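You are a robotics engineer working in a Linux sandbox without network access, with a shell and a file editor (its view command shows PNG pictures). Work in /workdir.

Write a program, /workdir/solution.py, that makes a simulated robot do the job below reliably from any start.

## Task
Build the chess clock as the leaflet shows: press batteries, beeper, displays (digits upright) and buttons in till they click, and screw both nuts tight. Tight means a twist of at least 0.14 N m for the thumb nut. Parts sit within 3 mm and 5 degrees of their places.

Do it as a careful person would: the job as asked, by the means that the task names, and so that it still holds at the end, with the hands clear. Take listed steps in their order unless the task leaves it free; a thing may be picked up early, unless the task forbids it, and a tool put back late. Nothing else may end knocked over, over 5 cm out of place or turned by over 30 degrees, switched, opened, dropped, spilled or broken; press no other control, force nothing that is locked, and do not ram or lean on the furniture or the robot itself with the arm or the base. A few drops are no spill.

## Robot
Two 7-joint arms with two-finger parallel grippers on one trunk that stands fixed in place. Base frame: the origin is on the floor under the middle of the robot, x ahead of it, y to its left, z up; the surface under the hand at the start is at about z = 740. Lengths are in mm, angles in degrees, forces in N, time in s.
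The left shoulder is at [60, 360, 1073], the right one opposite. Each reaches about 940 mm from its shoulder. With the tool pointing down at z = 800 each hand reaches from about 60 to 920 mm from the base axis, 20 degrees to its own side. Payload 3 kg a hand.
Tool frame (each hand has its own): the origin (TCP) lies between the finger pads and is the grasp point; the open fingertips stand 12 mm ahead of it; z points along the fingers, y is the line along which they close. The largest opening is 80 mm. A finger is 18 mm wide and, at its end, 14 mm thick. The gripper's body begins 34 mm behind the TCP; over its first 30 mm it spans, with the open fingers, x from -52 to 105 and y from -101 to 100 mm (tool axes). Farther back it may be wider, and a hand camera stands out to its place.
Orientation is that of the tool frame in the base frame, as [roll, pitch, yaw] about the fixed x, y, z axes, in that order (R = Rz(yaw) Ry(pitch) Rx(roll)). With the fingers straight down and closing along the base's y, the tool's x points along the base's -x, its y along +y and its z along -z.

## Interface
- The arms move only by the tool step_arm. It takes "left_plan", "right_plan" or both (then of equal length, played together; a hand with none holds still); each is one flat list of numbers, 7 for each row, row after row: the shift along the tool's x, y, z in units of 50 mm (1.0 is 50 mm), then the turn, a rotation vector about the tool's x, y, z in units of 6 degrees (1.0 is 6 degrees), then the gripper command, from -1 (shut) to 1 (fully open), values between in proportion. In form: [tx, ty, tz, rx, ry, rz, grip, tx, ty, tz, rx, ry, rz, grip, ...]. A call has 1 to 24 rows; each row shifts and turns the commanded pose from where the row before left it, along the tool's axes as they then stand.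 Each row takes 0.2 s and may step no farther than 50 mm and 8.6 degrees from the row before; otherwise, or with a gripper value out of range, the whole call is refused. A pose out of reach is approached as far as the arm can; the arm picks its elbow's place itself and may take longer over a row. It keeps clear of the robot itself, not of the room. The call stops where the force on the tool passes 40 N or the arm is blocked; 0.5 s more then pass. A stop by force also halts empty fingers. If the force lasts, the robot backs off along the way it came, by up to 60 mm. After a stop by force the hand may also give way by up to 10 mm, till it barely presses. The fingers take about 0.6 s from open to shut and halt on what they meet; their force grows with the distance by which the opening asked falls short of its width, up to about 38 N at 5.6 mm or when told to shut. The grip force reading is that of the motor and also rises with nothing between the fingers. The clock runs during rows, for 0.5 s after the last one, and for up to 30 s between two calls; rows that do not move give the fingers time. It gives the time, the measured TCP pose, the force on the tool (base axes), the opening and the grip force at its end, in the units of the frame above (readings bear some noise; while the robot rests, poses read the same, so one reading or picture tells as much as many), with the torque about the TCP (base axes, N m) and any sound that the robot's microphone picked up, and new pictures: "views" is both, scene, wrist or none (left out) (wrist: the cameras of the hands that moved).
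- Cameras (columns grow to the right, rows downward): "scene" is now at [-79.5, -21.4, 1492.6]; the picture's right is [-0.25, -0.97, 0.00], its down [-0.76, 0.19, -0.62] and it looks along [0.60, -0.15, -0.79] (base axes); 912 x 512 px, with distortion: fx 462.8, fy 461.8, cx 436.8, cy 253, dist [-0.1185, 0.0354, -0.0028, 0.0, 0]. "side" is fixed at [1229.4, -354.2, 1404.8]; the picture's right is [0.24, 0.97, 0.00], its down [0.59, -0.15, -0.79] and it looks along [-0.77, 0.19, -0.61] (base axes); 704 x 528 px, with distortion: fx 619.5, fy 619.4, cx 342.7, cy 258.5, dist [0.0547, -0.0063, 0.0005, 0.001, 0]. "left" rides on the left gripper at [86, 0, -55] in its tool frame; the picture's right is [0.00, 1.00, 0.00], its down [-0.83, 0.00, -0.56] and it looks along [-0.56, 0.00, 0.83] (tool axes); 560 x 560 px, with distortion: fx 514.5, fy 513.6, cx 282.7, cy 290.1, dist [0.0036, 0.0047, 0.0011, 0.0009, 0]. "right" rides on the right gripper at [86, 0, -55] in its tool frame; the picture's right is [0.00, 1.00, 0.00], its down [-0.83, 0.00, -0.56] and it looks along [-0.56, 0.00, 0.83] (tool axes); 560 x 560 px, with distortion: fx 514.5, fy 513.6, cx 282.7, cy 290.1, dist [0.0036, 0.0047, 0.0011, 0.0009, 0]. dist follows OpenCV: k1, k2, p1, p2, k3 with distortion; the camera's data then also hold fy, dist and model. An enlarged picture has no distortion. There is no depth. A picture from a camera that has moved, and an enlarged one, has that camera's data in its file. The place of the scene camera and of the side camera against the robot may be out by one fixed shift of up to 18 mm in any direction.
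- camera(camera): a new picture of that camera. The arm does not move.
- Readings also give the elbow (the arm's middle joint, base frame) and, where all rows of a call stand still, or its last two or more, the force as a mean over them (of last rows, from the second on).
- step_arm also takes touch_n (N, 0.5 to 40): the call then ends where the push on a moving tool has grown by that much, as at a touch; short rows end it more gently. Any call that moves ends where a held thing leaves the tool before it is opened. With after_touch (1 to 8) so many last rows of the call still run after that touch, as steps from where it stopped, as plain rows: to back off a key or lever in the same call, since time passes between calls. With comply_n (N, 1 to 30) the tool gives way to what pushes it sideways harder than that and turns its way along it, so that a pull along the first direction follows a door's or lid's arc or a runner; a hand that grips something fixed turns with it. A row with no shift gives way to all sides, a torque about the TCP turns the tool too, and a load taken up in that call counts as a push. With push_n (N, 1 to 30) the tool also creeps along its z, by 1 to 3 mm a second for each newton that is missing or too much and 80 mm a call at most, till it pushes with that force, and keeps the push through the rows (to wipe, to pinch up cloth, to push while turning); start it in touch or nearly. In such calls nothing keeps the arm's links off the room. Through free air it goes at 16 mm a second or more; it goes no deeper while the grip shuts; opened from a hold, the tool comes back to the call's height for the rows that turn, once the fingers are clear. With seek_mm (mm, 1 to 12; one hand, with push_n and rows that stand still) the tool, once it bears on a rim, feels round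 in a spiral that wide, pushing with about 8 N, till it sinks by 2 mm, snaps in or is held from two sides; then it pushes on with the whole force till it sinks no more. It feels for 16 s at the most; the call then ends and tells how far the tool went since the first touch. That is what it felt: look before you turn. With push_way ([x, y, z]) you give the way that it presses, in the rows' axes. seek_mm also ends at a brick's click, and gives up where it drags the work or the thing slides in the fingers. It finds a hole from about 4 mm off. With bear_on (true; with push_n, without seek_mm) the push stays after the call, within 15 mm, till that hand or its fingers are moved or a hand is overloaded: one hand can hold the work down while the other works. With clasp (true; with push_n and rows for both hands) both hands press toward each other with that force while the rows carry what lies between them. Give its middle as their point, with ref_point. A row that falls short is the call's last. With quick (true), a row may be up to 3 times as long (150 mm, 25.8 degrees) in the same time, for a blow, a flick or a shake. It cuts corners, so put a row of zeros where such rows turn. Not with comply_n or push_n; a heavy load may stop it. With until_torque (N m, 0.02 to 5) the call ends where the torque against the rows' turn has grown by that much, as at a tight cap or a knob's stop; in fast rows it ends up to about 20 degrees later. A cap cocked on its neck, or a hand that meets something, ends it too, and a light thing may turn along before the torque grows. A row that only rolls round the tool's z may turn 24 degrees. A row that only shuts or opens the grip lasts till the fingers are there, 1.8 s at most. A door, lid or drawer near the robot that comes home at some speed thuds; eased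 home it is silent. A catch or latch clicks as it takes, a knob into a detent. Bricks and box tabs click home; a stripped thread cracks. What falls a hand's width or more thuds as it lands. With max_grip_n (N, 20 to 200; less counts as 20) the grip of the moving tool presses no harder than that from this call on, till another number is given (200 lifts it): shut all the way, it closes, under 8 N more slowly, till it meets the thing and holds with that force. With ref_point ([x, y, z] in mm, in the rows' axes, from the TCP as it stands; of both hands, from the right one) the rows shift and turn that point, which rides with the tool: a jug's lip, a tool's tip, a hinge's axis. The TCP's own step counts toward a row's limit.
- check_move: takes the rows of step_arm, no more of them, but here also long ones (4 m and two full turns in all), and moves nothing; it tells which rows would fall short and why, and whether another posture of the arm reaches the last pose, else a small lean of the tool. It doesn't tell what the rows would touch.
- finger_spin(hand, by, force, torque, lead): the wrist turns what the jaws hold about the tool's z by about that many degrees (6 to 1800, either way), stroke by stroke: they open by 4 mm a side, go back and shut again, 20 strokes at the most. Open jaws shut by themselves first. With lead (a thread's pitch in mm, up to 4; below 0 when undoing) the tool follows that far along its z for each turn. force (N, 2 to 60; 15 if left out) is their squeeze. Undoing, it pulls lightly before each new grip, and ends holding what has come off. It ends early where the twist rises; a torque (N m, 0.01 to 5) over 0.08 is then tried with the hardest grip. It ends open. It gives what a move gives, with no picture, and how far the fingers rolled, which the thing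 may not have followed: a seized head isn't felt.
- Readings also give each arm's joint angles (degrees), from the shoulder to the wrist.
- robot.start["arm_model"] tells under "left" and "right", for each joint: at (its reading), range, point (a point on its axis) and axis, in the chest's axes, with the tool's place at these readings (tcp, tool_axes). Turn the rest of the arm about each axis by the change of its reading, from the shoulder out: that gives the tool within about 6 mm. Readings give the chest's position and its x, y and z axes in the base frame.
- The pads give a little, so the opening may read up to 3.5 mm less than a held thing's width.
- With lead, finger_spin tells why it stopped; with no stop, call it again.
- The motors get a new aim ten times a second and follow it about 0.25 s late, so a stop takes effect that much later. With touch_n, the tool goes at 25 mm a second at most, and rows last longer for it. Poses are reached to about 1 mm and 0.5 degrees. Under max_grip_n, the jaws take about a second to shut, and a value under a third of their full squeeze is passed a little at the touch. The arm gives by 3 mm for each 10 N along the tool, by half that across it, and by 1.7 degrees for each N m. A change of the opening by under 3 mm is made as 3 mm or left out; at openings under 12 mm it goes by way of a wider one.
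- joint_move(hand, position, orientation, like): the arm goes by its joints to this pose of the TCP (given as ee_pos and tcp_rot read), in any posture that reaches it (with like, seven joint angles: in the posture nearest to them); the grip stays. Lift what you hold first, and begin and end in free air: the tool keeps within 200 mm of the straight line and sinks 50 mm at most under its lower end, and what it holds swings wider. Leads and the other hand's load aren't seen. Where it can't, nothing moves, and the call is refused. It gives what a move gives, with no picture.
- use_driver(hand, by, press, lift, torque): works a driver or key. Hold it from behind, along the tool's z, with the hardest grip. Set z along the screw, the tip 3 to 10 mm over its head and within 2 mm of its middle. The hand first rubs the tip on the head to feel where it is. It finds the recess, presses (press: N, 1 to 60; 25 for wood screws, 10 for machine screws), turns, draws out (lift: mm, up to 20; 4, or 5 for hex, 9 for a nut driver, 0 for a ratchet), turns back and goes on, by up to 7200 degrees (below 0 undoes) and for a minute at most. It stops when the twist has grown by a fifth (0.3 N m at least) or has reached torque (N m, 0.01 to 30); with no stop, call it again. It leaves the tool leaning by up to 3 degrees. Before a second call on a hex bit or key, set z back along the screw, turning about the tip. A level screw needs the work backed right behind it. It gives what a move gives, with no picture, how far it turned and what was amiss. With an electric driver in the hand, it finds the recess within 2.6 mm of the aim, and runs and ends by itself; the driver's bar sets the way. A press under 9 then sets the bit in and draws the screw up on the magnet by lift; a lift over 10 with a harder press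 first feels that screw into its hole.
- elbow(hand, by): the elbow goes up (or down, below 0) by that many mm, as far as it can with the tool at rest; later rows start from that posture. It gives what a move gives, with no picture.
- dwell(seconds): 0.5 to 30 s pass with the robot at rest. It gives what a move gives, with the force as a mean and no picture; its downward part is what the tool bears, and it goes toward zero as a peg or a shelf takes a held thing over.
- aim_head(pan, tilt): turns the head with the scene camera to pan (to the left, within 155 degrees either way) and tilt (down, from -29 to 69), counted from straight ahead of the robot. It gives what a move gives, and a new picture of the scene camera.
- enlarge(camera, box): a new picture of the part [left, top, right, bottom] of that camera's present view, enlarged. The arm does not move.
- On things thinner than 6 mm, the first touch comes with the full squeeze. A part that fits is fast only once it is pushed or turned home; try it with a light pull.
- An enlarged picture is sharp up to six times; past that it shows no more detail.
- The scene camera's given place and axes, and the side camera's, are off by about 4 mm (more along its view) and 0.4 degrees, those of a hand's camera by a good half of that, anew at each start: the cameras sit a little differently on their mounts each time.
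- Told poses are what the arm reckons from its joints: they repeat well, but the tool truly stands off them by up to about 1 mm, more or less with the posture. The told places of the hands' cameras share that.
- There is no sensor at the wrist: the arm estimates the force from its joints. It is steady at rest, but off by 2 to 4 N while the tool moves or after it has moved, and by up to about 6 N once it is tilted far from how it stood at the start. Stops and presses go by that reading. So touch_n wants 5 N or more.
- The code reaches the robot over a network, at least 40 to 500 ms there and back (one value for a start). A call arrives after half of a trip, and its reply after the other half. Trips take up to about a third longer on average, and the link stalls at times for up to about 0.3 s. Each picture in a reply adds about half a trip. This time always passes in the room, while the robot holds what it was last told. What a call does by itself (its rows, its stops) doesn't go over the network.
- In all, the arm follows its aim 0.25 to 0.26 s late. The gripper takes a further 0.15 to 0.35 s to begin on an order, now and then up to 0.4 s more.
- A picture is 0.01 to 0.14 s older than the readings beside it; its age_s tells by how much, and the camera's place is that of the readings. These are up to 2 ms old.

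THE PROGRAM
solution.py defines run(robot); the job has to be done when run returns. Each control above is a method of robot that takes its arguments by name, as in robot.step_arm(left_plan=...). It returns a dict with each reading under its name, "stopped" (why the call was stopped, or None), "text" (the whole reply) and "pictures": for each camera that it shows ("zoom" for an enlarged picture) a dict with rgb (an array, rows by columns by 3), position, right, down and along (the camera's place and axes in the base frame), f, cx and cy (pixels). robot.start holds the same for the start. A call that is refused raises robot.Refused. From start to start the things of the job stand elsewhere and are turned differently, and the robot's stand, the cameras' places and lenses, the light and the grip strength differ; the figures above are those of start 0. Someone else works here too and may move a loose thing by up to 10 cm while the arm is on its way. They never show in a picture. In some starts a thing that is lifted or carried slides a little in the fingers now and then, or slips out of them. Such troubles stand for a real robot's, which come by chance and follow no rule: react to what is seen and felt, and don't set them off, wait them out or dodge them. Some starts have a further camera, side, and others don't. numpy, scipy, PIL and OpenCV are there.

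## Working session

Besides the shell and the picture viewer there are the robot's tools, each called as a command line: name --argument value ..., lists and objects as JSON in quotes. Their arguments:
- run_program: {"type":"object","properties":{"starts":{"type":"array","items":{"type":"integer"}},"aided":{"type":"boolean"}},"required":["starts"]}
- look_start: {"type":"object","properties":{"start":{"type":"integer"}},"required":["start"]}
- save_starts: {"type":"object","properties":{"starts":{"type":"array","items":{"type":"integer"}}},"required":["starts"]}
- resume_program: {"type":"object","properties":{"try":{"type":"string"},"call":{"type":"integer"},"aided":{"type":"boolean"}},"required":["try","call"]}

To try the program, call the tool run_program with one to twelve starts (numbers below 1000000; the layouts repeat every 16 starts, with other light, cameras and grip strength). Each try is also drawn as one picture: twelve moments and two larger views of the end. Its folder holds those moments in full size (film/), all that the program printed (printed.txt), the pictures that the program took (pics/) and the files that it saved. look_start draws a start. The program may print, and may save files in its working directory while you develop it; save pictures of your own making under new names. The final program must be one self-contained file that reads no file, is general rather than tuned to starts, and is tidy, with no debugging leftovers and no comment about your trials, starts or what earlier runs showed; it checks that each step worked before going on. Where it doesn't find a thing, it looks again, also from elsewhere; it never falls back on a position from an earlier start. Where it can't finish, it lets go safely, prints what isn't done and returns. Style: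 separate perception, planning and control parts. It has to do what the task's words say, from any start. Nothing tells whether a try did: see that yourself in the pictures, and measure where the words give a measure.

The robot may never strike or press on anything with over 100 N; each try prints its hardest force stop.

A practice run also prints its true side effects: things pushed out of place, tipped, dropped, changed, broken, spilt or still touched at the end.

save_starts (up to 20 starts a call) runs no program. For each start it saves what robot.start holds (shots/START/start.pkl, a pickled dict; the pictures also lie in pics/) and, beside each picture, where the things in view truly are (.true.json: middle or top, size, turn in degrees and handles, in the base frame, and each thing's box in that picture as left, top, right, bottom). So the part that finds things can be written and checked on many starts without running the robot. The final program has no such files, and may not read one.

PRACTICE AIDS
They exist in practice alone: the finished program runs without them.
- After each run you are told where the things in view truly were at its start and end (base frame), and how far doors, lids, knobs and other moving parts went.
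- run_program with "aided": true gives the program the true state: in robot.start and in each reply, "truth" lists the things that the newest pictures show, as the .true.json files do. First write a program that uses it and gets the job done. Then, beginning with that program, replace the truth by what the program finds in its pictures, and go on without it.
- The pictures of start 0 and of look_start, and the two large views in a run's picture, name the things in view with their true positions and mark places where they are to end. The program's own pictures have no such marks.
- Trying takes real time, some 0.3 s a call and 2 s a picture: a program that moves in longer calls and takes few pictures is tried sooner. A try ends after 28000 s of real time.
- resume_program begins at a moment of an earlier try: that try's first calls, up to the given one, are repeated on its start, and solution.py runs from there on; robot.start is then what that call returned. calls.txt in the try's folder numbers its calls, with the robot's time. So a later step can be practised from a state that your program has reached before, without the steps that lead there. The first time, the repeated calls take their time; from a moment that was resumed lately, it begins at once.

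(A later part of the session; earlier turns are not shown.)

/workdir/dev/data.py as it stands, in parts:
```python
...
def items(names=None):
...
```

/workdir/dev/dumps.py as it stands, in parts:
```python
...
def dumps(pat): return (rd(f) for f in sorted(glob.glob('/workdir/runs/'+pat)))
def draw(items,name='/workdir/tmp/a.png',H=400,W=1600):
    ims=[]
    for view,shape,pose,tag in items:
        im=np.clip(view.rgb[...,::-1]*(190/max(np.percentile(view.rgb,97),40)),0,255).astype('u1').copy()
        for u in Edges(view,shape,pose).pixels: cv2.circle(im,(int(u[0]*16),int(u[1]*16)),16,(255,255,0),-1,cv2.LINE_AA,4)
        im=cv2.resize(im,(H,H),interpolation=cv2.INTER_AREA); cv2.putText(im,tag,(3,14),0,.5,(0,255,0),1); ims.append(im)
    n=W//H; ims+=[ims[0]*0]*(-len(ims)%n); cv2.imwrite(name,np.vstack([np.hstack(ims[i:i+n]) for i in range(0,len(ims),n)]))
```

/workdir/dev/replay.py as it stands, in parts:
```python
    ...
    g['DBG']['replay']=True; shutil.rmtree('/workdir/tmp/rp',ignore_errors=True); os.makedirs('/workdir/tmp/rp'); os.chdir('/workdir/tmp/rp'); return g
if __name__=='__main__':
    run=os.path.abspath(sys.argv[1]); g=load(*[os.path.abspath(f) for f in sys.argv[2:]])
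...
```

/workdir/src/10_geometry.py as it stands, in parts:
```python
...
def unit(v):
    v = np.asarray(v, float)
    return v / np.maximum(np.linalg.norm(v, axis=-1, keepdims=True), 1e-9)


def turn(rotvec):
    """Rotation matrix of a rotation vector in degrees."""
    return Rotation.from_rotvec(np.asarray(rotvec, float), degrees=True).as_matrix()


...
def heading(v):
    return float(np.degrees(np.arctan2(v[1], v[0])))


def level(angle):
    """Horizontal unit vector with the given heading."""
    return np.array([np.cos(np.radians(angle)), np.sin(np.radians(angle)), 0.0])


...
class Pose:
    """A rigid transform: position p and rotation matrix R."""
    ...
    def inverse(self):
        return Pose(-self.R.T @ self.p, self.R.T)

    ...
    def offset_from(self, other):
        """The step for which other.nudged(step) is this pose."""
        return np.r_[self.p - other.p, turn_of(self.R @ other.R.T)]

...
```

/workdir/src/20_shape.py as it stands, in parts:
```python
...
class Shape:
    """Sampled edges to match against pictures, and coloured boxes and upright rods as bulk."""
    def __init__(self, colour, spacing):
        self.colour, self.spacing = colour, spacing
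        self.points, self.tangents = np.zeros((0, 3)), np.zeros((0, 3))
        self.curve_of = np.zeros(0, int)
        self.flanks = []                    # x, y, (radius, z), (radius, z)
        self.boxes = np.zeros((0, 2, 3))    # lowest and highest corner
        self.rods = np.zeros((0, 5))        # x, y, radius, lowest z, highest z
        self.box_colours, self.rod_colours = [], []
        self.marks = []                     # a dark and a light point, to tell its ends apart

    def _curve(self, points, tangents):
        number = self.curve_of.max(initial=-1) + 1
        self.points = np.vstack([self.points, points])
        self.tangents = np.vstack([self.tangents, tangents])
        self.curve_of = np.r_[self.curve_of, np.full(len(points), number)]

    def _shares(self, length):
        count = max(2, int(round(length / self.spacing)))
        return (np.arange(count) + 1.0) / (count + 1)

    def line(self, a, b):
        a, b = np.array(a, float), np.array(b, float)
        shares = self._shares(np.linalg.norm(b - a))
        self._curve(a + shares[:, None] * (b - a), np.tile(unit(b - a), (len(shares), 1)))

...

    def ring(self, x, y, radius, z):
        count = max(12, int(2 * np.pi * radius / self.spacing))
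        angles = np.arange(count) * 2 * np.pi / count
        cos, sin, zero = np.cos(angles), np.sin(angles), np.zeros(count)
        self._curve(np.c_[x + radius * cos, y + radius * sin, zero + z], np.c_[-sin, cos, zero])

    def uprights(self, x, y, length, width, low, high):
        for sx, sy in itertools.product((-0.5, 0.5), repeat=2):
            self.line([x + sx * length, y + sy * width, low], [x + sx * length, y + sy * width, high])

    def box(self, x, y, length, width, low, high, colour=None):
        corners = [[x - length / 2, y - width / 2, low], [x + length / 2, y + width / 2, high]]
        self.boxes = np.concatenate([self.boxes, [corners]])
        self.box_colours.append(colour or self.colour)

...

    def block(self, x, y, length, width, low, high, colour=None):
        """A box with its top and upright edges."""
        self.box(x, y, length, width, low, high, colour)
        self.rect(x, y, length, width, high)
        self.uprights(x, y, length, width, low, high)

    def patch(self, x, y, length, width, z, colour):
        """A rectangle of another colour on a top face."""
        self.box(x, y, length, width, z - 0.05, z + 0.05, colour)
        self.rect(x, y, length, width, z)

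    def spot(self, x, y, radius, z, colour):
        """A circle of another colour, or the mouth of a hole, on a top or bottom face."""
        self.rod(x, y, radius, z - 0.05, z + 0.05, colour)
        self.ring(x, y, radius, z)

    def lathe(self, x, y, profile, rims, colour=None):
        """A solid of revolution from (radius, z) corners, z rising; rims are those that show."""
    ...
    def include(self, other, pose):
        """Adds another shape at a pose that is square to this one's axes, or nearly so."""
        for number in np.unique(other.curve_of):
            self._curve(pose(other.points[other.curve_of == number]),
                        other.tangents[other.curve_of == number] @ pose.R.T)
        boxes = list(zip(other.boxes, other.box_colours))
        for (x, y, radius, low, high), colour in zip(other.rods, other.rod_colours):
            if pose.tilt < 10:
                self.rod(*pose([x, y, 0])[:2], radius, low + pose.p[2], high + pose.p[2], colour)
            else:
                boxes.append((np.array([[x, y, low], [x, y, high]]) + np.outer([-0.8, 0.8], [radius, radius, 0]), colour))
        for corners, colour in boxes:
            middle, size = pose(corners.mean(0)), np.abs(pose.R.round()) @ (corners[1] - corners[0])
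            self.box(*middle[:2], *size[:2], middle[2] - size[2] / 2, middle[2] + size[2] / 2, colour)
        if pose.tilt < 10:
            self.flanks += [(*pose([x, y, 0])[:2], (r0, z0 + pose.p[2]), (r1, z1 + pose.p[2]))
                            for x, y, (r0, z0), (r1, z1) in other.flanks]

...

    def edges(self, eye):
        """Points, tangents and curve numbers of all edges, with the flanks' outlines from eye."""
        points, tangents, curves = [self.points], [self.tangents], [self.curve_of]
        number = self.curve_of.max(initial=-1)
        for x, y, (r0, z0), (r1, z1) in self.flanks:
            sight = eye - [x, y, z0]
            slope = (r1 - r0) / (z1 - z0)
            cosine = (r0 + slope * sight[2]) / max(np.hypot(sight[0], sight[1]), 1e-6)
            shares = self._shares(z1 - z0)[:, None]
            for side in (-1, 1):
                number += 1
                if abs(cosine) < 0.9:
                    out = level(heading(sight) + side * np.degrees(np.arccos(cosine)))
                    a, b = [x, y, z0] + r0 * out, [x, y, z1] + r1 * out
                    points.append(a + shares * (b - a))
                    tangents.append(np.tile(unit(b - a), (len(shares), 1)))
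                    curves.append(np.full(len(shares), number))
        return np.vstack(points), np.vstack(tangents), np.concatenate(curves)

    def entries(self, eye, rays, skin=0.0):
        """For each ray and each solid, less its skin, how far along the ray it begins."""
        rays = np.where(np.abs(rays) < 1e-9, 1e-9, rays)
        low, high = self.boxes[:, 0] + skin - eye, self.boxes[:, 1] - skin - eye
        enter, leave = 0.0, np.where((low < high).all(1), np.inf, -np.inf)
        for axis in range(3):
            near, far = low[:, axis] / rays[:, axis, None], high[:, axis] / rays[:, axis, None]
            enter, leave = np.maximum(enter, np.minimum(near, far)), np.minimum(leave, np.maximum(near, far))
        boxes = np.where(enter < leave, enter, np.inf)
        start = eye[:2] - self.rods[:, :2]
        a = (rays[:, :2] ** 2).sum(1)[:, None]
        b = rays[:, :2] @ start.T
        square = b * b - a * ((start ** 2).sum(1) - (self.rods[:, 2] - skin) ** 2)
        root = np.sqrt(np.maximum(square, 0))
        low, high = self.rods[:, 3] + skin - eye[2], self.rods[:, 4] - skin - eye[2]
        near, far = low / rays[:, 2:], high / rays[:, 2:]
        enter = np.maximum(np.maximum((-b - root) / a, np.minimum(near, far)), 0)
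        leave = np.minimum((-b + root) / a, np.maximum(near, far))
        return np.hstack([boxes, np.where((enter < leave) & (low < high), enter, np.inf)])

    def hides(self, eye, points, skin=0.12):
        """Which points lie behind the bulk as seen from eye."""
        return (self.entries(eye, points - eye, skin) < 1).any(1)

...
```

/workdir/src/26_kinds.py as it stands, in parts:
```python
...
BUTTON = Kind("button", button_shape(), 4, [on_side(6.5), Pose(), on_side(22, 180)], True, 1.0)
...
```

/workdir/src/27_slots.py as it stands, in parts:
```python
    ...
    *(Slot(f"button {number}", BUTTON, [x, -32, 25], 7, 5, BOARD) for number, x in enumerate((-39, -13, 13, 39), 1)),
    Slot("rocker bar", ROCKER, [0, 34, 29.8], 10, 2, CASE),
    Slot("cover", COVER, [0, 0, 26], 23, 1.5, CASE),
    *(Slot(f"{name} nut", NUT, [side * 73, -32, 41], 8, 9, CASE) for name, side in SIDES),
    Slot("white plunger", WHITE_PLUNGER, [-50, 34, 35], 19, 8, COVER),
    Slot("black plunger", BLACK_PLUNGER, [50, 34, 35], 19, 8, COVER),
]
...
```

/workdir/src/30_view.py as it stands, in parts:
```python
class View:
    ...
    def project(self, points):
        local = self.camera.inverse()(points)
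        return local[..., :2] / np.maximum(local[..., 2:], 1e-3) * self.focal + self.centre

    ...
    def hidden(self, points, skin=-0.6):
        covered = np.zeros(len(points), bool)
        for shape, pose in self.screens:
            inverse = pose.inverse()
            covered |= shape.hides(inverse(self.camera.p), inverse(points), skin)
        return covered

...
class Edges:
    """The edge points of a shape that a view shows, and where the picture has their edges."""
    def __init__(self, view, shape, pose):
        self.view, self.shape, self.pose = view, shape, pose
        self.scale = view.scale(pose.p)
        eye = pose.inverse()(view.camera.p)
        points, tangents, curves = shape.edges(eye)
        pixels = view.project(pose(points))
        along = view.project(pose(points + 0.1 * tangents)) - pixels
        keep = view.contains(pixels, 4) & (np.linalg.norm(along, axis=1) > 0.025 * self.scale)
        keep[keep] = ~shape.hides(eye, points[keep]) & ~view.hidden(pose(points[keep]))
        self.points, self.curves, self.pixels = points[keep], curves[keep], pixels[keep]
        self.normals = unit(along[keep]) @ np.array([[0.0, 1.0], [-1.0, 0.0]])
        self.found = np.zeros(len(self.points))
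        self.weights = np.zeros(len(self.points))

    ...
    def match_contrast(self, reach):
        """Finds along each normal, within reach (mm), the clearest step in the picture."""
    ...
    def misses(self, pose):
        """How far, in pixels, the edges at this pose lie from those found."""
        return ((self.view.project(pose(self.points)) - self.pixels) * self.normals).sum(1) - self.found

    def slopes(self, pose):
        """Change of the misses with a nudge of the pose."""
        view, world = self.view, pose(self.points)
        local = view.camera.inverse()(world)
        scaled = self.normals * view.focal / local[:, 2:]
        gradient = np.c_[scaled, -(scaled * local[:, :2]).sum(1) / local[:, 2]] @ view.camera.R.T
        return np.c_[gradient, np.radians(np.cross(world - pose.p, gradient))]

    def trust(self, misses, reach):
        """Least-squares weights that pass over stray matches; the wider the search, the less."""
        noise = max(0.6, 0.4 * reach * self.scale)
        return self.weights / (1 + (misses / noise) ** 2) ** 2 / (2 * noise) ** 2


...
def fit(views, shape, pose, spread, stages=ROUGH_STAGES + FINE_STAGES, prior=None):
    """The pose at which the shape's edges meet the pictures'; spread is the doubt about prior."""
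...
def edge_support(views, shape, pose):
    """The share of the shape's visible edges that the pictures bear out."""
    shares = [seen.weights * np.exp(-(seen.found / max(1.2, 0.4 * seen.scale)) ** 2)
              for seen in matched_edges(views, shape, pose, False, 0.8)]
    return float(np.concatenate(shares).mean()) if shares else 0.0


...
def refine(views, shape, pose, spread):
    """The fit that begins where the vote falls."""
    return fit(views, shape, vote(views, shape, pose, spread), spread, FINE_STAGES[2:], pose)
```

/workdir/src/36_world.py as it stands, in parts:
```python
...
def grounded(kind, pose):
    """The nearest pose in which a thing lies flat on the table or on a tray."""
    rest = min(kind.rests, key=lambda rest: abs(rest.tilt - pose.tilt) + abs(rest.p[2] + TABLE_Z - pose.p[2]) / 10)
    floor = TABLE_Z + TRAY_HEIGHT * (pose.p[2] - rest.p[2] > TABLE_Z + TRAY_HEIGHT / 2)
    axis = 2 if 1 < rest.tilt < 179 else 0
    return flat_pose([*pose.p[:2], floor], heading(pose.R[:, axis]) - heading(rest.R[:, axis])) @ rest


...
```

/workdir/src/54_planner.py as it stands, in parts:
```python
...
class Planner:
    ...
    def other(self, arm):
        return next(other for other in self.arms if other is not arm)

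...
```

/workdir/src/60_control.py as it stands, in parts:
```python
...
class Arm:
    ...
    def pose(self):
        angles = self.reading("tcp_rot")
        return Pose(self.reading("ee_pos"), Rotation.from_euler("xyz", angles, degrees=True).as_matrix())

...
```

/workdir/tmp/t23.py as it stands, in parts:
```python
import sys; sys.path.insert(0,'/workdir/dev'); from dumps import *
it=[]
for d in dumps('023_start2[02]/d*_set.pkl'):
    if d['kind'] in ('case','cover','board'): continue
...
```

View /workdir/tmp/a.png

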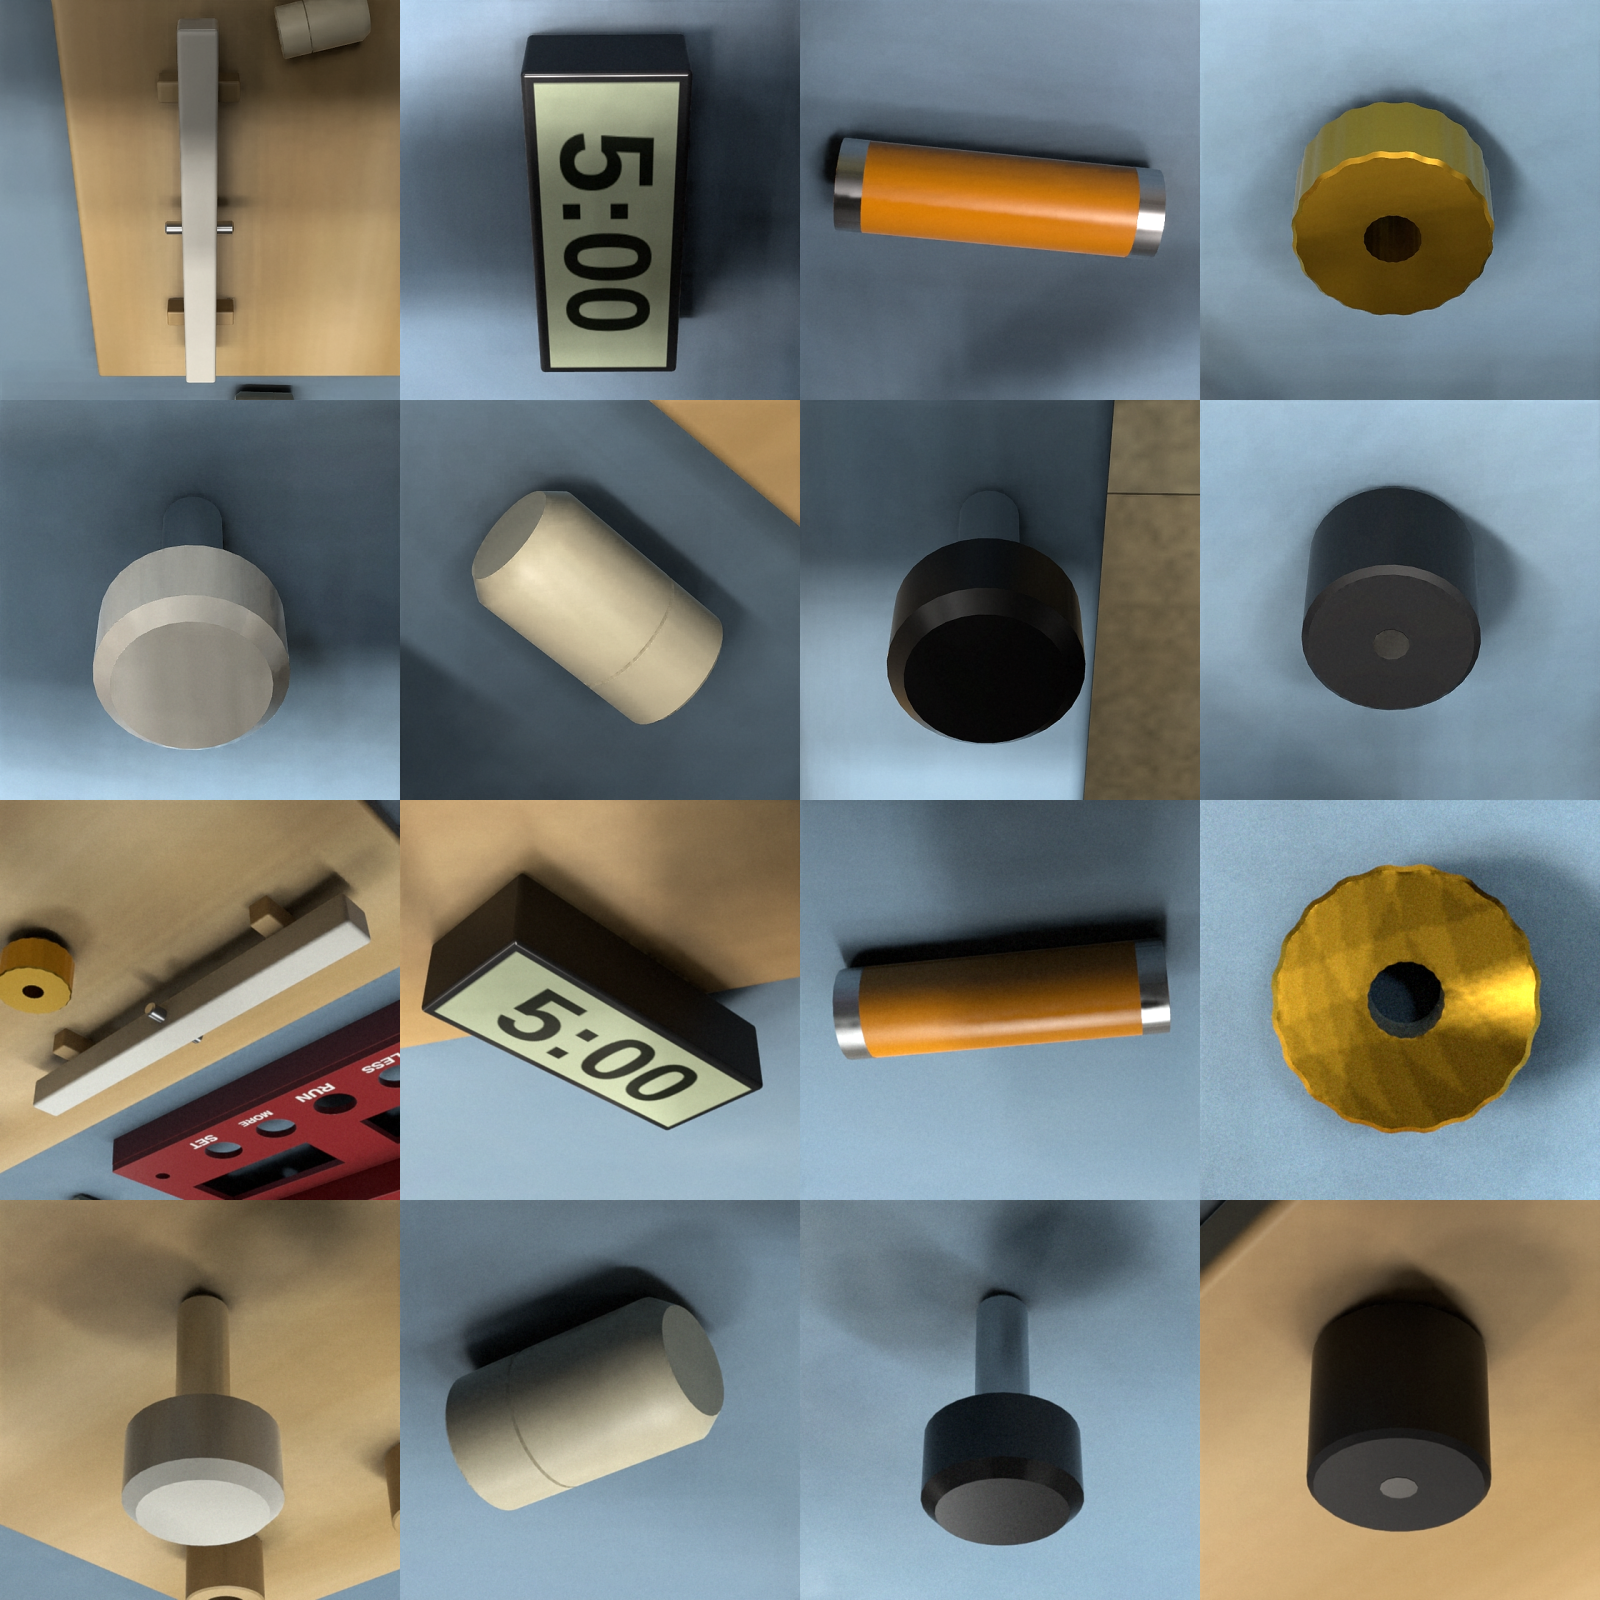

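```bash
cd /workdir; python - <<'E'
s=open('src/20_shape.py').read()
s=s.replace('''        self.points, self.tangents = np.zeros((0, 3)), np.zeros((0, 3))
''','''        self.points, self.tangents = np.zeros((0, 3)), np.zeros((0, 3))
        self.fillets = np.zeros((0, 3))     # from each point to the axis of its edge's rounding
''')
s=s.replace('''    def _curve(self, points, tangents):
''','''    def _curve(self, points, tangents, fillets=0.0):
''').replace('''        self.tangents = np.vstack([self.tangents, tangents])
''','''        self.tangents = np.vstack([self.tangents, tangents])
        self.fillets = np.vstack([self.fillets, np.zeros_like(points) + fillets])
''')
a=s.index("    def line(self"); b=s.index("    def ring(self")
s=s[:a]+'''    def line(self, a, b, fillet=0.0):
        a, b = np.array(a, float), np.array(b, float)
        shares = self._shares(np.linalg.norm(b - a))
        self._curve(a + shares[:, None] * (b - a), np.tile(unit(b - a), (len(shares), 1)), fillet)

    def rect(self, x, y, length, width, z, corner=0.0, radius=0.0):
        """A level rectangle; its edges are rounded as a top's, or with a radius below zero as a bottom's."""
        dx, dy = length / 2, width / 2
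        for side in (-1, 1):
            inward = -side * abs(radius)
            self.line([x - dx + corner, y + side * dy, z], [x + dx - corner, y + side * dy, z], [0, inward, -radius])
            self.line([x + side * dx, y - dy + corner, z], [x + side * dx, y + dy - corner, z], [inward, 0, -radius])

'''+s[b:]
a=s.index("    def uprights(self"); b=s.index("    def box(self")
s=s[:a]+'''    def uprights(self, x, y, length, width, low, high, radius=0.0):
        for sx, sy in itertools.product((-1, 1), repeat=2):
            place = [x + sx * length / 2, y + sy * width / 2]
            self.line([*place, low], [*place, high], [-sx * radius, -sy * radius, 0])

'''+s[b:]
s=s.replace('''    def block(self, x, y, length, width, low, high, colour=None):
        """A box with its top and upright edges."""
        self.box(x, y, length, width, low, high, colour)
        self.rect(x, y, length, width, high)
        self.uprights(x, y, length, width, low, high)
''','''    def block(self, x, y, length, width, low, high, colour=None, radius=0.0):
        """A box with its top and upright edges, rounded to that radius."""
        self.box(x, y, length, width, low, high, colour)
        self.rect(x, y, length, width, high, radius=radius)
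        self.uprights(x, y, length, width, low, high, radius)
''')
s=s.replace('''            self._curve(pose(other.points[other.curve_of == number]),
                        other.tangents[other.curve_of == number] @ pose.R.T)
''','''            own = other.curve_of == number
            self._curve(pose(other.points[own]), other.tangents[own] @ pose.R.T, other.fillets[own] @ pose.R.T)
''')
a=s.index("    def edges(self"); b=s.index("    def entries(self")
s=s[:a]+'''    def edges(self, eye):
        """Points and tangents of all edges and of the flanks' outlines, and how far rounding shifts each."""
        across = unit(np.cross(self.tangents, self.points - eye))
        facing = (across * self.fillets).sum(1, keepdims=True)
        radius = np.linalg.norm(self.fillets, axis=1, keepdims=True) / np.sqrt(2)
        shifts = np.where(np.abs(facing) > radius, self.fillets - np.sign(facing) * radius * across, 0.3 * self.fillets)
        points, tangents = [self.points], [self.tangents]
        for x, y, (r0, z0), (r1, z1) in self.flanks:
            sight = eye - [x, y, z0]
            cosine = (r0 + (r1 - r0) / (z1 - z0) * sight[2]) / max(np.hypot(sight[0], sight[1]), 1e-6)
            shares = self._shares(z1 - z0)[:, None]
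            for side in (-1, 1) if abs(cosine) < 0.9 else ():
                out = level(heading(sight) + side * np.degrees(np.arccos(cosine)))
                a, b = [x, y, z0] + r0 * out, [x, y, z1] + r1 * out
                points.append(a + shares * (b - a))
                tangents.append(np.tile(unit(b - a), (len(shares), 1)))
        points = np.vstack(points)
        return points, np.vstack(tangents), np.pad(shifts, ((0, len(points) - len(shifts)), (0, 0)))

'''+s[b:]
open('src/20_shape.py','w').write(s)
s=open('src/30_view.py').read()
s=s.replace('''        points, tangents, curves = shape.edges(eye)
''','''        sharp, tangents, shifts = shape.edges(eye)
        points = sharp + shifts
''').replace("~shape.hides(eye, points[keep]) & ~view.hidden(pose(points[keep]))","~shape.hides(eye, sharp[keep]) & ~view.hidden(pose(sharp[keep]))").replace("        self.points, self.curves, self.pixels = points[keep], curves[keep], pixels[keep]\n","        self.points, self.pixels = points[keep], pixels[keep]\n")
open('src/30_view.py','w').write(s)
E
cat > dev/dims.py <<'E'
import sys; sys.path.insert(0,'/workdir/dev'); from dumps import *
def display(L=58,W=24,H=14,b=.6,gl=55,gw=21,gz=14.05):
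    s=Shape('glass',1.5); s.block(0,0,L,W,0,H,'black',b); s.patch(0,0,gl,gw,gz,'glass'); return s
def rocker(L=120,W=10,H=5,b=.8):
    s=Shape('white',2.); s.block(0,0,L,W,-5,H,None,b); s.rect(0,0,L,W,-5,radius=-b); return s
def battery(r=7.2,R=7.25,e=25,c=20.9,f=6.75,fe=25.05):
    s=Shape('orange',1.2); s.lathe(0,0,[(r,-c),(r,c)],[0,1])
    s.lathe(0,0,[(R,-e),(R,-c)],[0],'any'); s.lathe(0,0,[(R,c),(R,e)],[1],'any')
    for k in(-1,1): s.ring(0,0,f,k*fe)
    return s
def beeper(r0=7.4,z0=.8,r=8,z1=14.3,r2=7.4,H=15,h=1.6):
    s=Shape('black',1.); s.lathe(0,0,[(r0,0),(r,z0),(r,z1),(r2,H)],[1,2,3]); s.spot(0,0,h,H,'any'); return s
def button(r0=6.,z0=.5,r=6.5,z1=20.2,r2=5.2,H=22,h=3.45,gz=7.):
    s=Shape('cream',.8); s.lathe(0,0,[(r0,0),(r,z0),(r,z1),(r2,H)],[0,1,3]); s.spot(0,0,h,0,'any'); s.ring(0,0,r,gz); return s
def nut(r0=5.8,z0=4,r=9.85,z1=13.6,r2=9.45,H=14,h=2.8):
    s=Shape('brass',1.); s.lathe(0,0,[(r0,0),(r0,z0),(r,z0),(r,z1),(r2,H)],[0,2,3,4]); s.spot(0,0,h,H,'any'); return s
def plunger(r0=4,z0=25,r=11,z1=35,r2=9,H=37,zb=.6):
    s=Shape('white',1.); s.lathe(0,0,[(r0,zb),(r0,z0)],[0],'any'); s.lathe(0,0,[(r,z0),(r,z1),(r2,H)],[0,1,2]); return s
def cover(L=170,W=100,H=15,b=.5,rw=24,rl=140,rz=28,rb=1.,wl=60.4,ww=26.4,wx=42,px=30,ps=14,hx=50,hr=4.6,br=7.45,sr=3,sx=73):
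    s=Shape('red',2.5); s.block(0,0,L,W,0,H,None,b); s.box(0,34,128,rw,H,rz); s.box(0,34,rl,12,H,rz)
    s.rect(0,34,rl,rw,H,7); s.rect(0,34,rl,rw,rz,7,rb)
    for side,c in((-1,'white'),(1,'black')):
        s.patch(side*wx,-2,wl,ww,H,'other'); s.patch(side*px,34,ps,ps,rz,c); s.spot(side*hx,34,hr,rz,'other')
        for x,r in((13,br),(39,br),(sx,sr)): s.spot(side*x,-32,r,H,'other')
    return s
def board(L=160,W=60,T=2,bl=16,bw=24,bz=14,bb=.5,hr=3,hx=73,cl=44,cw=6,pr=2.3,pz=8,pr2=1.6,pz2=9,ex=30.3,ew=2,el=28.6,kz=5,ky=13.3,kl=18,kx=20.3):
    s=Shape('green',2.); s.box(0,0,L,W,0,T); s.rect(0,0,L,W,T,3); s.block(0,12,bl,bw,T,bz,'black',bb)
    for side in(-1,1):
        s.spot(side*hx,-18,hr,T,'other'); s.patch(side*42,12,cl,cw,T,'brass')
        for x in(13,39): s.lathe(side*x,-18,[(pr,2),(pr,pz),(pr2,pz2)],[2],'any')
        for end in(-1,1):
            s.block(side*42+end*ex,12,ew,el,T,kz,'black')
            for y in(12-ky,12+ky): s.block(side*42+end*kx,y,kl,ew,T,kz,'black')
    return s
def case(L=170,W=100,H=26,il=164.2,iw=94.2,b=.3,r1_=9.8,r2=8.3,rz=9.2,pr=5,pz=23,sr=2.5,sw=5.8,sl=9.6,sz=24,qw=5.7,qz=23,p1=13.7,p2=66.3,pt=1.6,pw=10,ph=20,cy=9.2,cw=2.8,cl=5.7,cz=15.6,ky=8.1,kx=4.2,kl=3.4,kw=4.3,kz=34):
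    s=Shape('red',2.5); s.box(0,0,L,W,0,6); s.rect(0,0,L,W,H,radius=b); s.rect(0,0,il,iw,H); s.uprights(0,0,L,W,2,H,b); s.ring(0,-14,r1_,rz); s.ring(0,-14,r2,rz)
    for side in(-1,1):
        s.box(0,side*(W+iw)/4,L,(W-iw)/2,0,H); s.box(side*(L+il)/4,0,(L-il)/2,W,0,H)
        s.lathe(side*73,-32,[(pr,6),(pr,pz)],[1]); s.lathe(side*73,-32,[(sr,23),(sr,47.5),(1.5,49)],[],'any')
        s.block(side*54,34,sw,sl,6,sz); s.box(0,34+side*ky,11.8,kw,6,27.8)
        for x in(20,73): s.block(side*x,12,qw,qw,6,qz)
        for x in(p1,p2): s.block(side*x,-14,pt,pw,6,ph,'any')
        for x in(23,57):
            s.box(side*x,-14,5.7,20,6,7,'black')
            for y in(-14-cy,-14+cy): s.block(side*x,y,cl,cw,6,cz,'black')
        for y in(34-ky,34+ky): s.block(side*kx,y,kl,kw,27.8,kz)
    return s
import inspect
def solve(fn,names,fixed=(),show=False):
    par={k:v.default for k,v in inspect.signature(fn).parameters.items()}; p0=dict(par); keys=[k for k in par if k not in fixed]
    sets=[d for d in dumps('023_start2[02]/d*_set.pkl') if d['kind'] in names]; S=fn(**par); items=[]
    for d in sets:
        k=d['K']; V=d['views']; cands=[d['pose']]
        if k is BUTTON: cands.append(d['pose']@Pose([0,0,22],turn([180,0,0])))
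        P=max((refine(V,S,c,[1.5,1.5,1,1+k.sway/3,1+k.sway/3,2]) for c in cands),key=lambda P:edge_support(V,S,P)); G=grounded(k,P)
        print('  ',d['kind'],len(V),'dz %.2f'%(P.p[2]-G.p[2]),'tilt %.1f'%P.tilt,'sup %.2f'%edge_support(V,S,P))
        if abs(P.p[2]-G.p[2])<1.5: P=G
        items+=[[v,P,P] for v in V]
    sp=np.array([.5,.5,.35,.15,.15,.3])
    for it in range(8):
        S=fn(**par); SS=[fn(**{**par,k:par[k]+1e-4}) for k in keys]; A=np.eye(len(keys))/.5**2; B=np.array([(p0[k]-par[k])/.5**2 for k in keys]); reach=[.6,.6,.45,.45,.35,.35,.3,.3][it]
        for item in items:
            v,P0,P=item; item[2]=P=fit([v],S,P,sp,[(False,reach)]*2,P0); E=Edges(v,S,P); E.match_contrast(reach)
            eye=P.inverse()(v.camera.p); a,_,b=S.edges(eye); pts=a+b; idx=[np.argmin(((pts-q)**2).sum(1)) for q in E.points]
            m=E.misses(P); J=E.slopes(P); w=E.trust(m,reach); cols=[]
            for s2 in SS:
                a,_,b=s2.edges(eye); cols.append(((v.project(P((a+b)[idx]))-E.pixels)*E.normals).sum(1)/1e-4 if len(a)==len(pts) else 0*m)
            C=np.array(cols).T; C[np.abs(C)>200]=0; H=J.T*w@J+np.diag(sp**-2); X=C.T*w@J@np.linalg.inv(H)
            A+=C.T*w@C-X@(J.T*w@C); B+=-C.T*w@m-X@(-J.T*w@m+P0.offset_from(P)/sp**2)
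        for k,dv in zip(keys,np.linalg.solve(A,B)): par[k]+=dv
    print(fn.__name__,{k:round(float(v),2) for k,v in par.items()},'sup %.2f'%np.mean([edge_support([v],S,P) for v,_,P in items]))
    if show: draw([(v,S,P,'') for v,_,P in items[:12]])
if __name__=='__main__':
    solve(display,['display'],['H']); solve(rocker,['rocker bar'],['H']); solve(battery,['battery']); solve(beeper,['beeper'],['H']); solve(button,['button'],['H']); solve(nut,['nut'],['H']); solve(plunger,['white plunger','black plunger'],['H'])
    solve(cover,['cover'],['H']); solve(board,['board'],['T']); solve(case,['case'],['H'])
E
time python dev/dims.py
```

```text
   display 7 dz -0.37 tilt 2.7 sup 0.69
   display 8 dz 0.30 tilt 1.3 sup 0.62
display {'L': 58.13, 'W': 24.03, 'H': 14.0, 'b': 1.24, 'gl': 54.89, 'gw': 20.76, 'gz': 13.91} sup 0.77
   rocker bar 8 dz -0.03 tilt 0.2 sup 0.80
   rocker bar 8 dz 0.07 tilt 0.9 sup 0.78
rocker {'L': 119.8, 'W': 9.8, 'H': 5.0, 'b': 0.74} sup 0.84
   battery 8 dz -0.11 tilt 90.1 sup 0.77
   battery 7 dz 0.22 tilt 90.1 sup 0.85
battery {'r': 7.27, 'R': 7.28, 'e': 25.08, 'c': 21.0, 'f': 6.92, 'fe': 25.13} sup 0.90
   beeper 8 dz -0.34 tilt 0.2 sup 0.63
   beeper 8 dz -0.03 tilt 0.6 sup 0.64
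beeper {'r0': 7.4, 'z0': 1.08, 'r': 7.99, 'z1': 14.28, 'r2': 7.41, 'H': 15.0, 'h': 1.61} sup 0.78
   button 8 dz -0.05 tilt 90.2 sup 0.74
   button 8 dz 0.12 tilt 89.7 sup 0.55
button {'r0': 6.1, 'z0': 0.39, 'r': 6.53, 'z1': 20.04, 'r2': 5.07, 'H': 22.0, 'h': 3.49, 'gz': 7.07} sup 0.75
   nut 8 dz 0.16 tilt 0.2 sup 0.66
   nut 2 dz 0.20 tilt 0.4 sup 0.79
nut {'r0': 5.74, 'z0': 4.28, 'r': 9.91, 'z1': 13.5, 'r2': 9.54, 'H': 14.0, 'h': 2.83} sup 0.82
   white plunger 8 dz -0.02 tilt 0.1 sup 0.75
   black plunger 7 dz 0.14 tilt 0.1 sup 0.60
   white plunger 8 dz 0.08 tilt 0.4 sup 0.76
   black plunger 8 dz 0.10 tilt 0.2 sup 0.77
plunger {'r0': 4.0, 'z0': 24.94, 'r': 11.02, 'z1': 34.97, 'r2': 9.01, 'H': 37.0, 'zb': 1.34} sup 0.85
   cover 7 dz -0.02 tilt 0.0 sup 0.80
   cover 8 dz 0.32 tilt 0.2 sup 0.82
cover {'L': 169.87, 'W': 99.93, 'H': 15.0, 'b': 0.01, 'rw': 23.91, 'rl': 139.75, 'rz': 28.01, 'rb': 0.25, 'wl': 60.36, 'ww': 26.36, 'wx': 41.98, 'px': 30.01, 'ps': 14.13, 'hx': 49.96, 'hr': 4.63, 'br': 7.41, 'sr': 2.98, 'sx': 72.98} sup 0.91
   board 8 dz 8.82 tilt 5.4 sup 0.67
   board 7 dz 0.78 tilt 0.2 sup 0.67
board {'L': 160.02, 'W': 60.03, 'T': 2.0, 'bl': 15.74, 'bw': 24.25, 'bz': 14.13, 'bb': 0.44, 'hr': 3.05, 'hx': 73.04, 'cl': 44.09, 'cw': 6.08, 'pr': 2.49, 'pz': 8.0, 'pr2': 1.69, 'pz2': 9.04, 'ex': 30.36, 'ew': 2.0, 'el': 28.57, 'kz': 4.88, 'ky': 13.34, 'kl': 17.76, 'kx': 20.8} sup 0.78
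   case 8 dz -0.16 tilt 0.1 sup 0.73
   case 8 dz 0.13 tilt 0.2 sup 0.68
case {'L': 169.71, 'W': 99.89, 'H': 26.0, 'il': 164.01, 'iw': 94.24, 'b': -0.03, 'r1_': 10.15, 'r2': 8.19, 'rz': 10.06, 'pr': 4.93, 'pz': 23.12, 'sr': 2.5, 'sw': 5.7, 'sl': 9.62, 'sz': 23.85, 'qw': 5.71, 'qz': 22.9, 'p1': 13.59, 'p2': 66.39, 'pt': 1.75, 'pw': 9.79, 'ph': 19.75, 'cy': 9.18, 'cw': 2.86, 'cl': 5.66, 'cz': 15.57, 'ky': 8.12, 'kx': 4.22, 'kl': 3.3, 'kw': 4.32, 'kz': 33.85} sup 0.79
real	0m27.720s
user	0m30.045s
sys	0m0.759s
```

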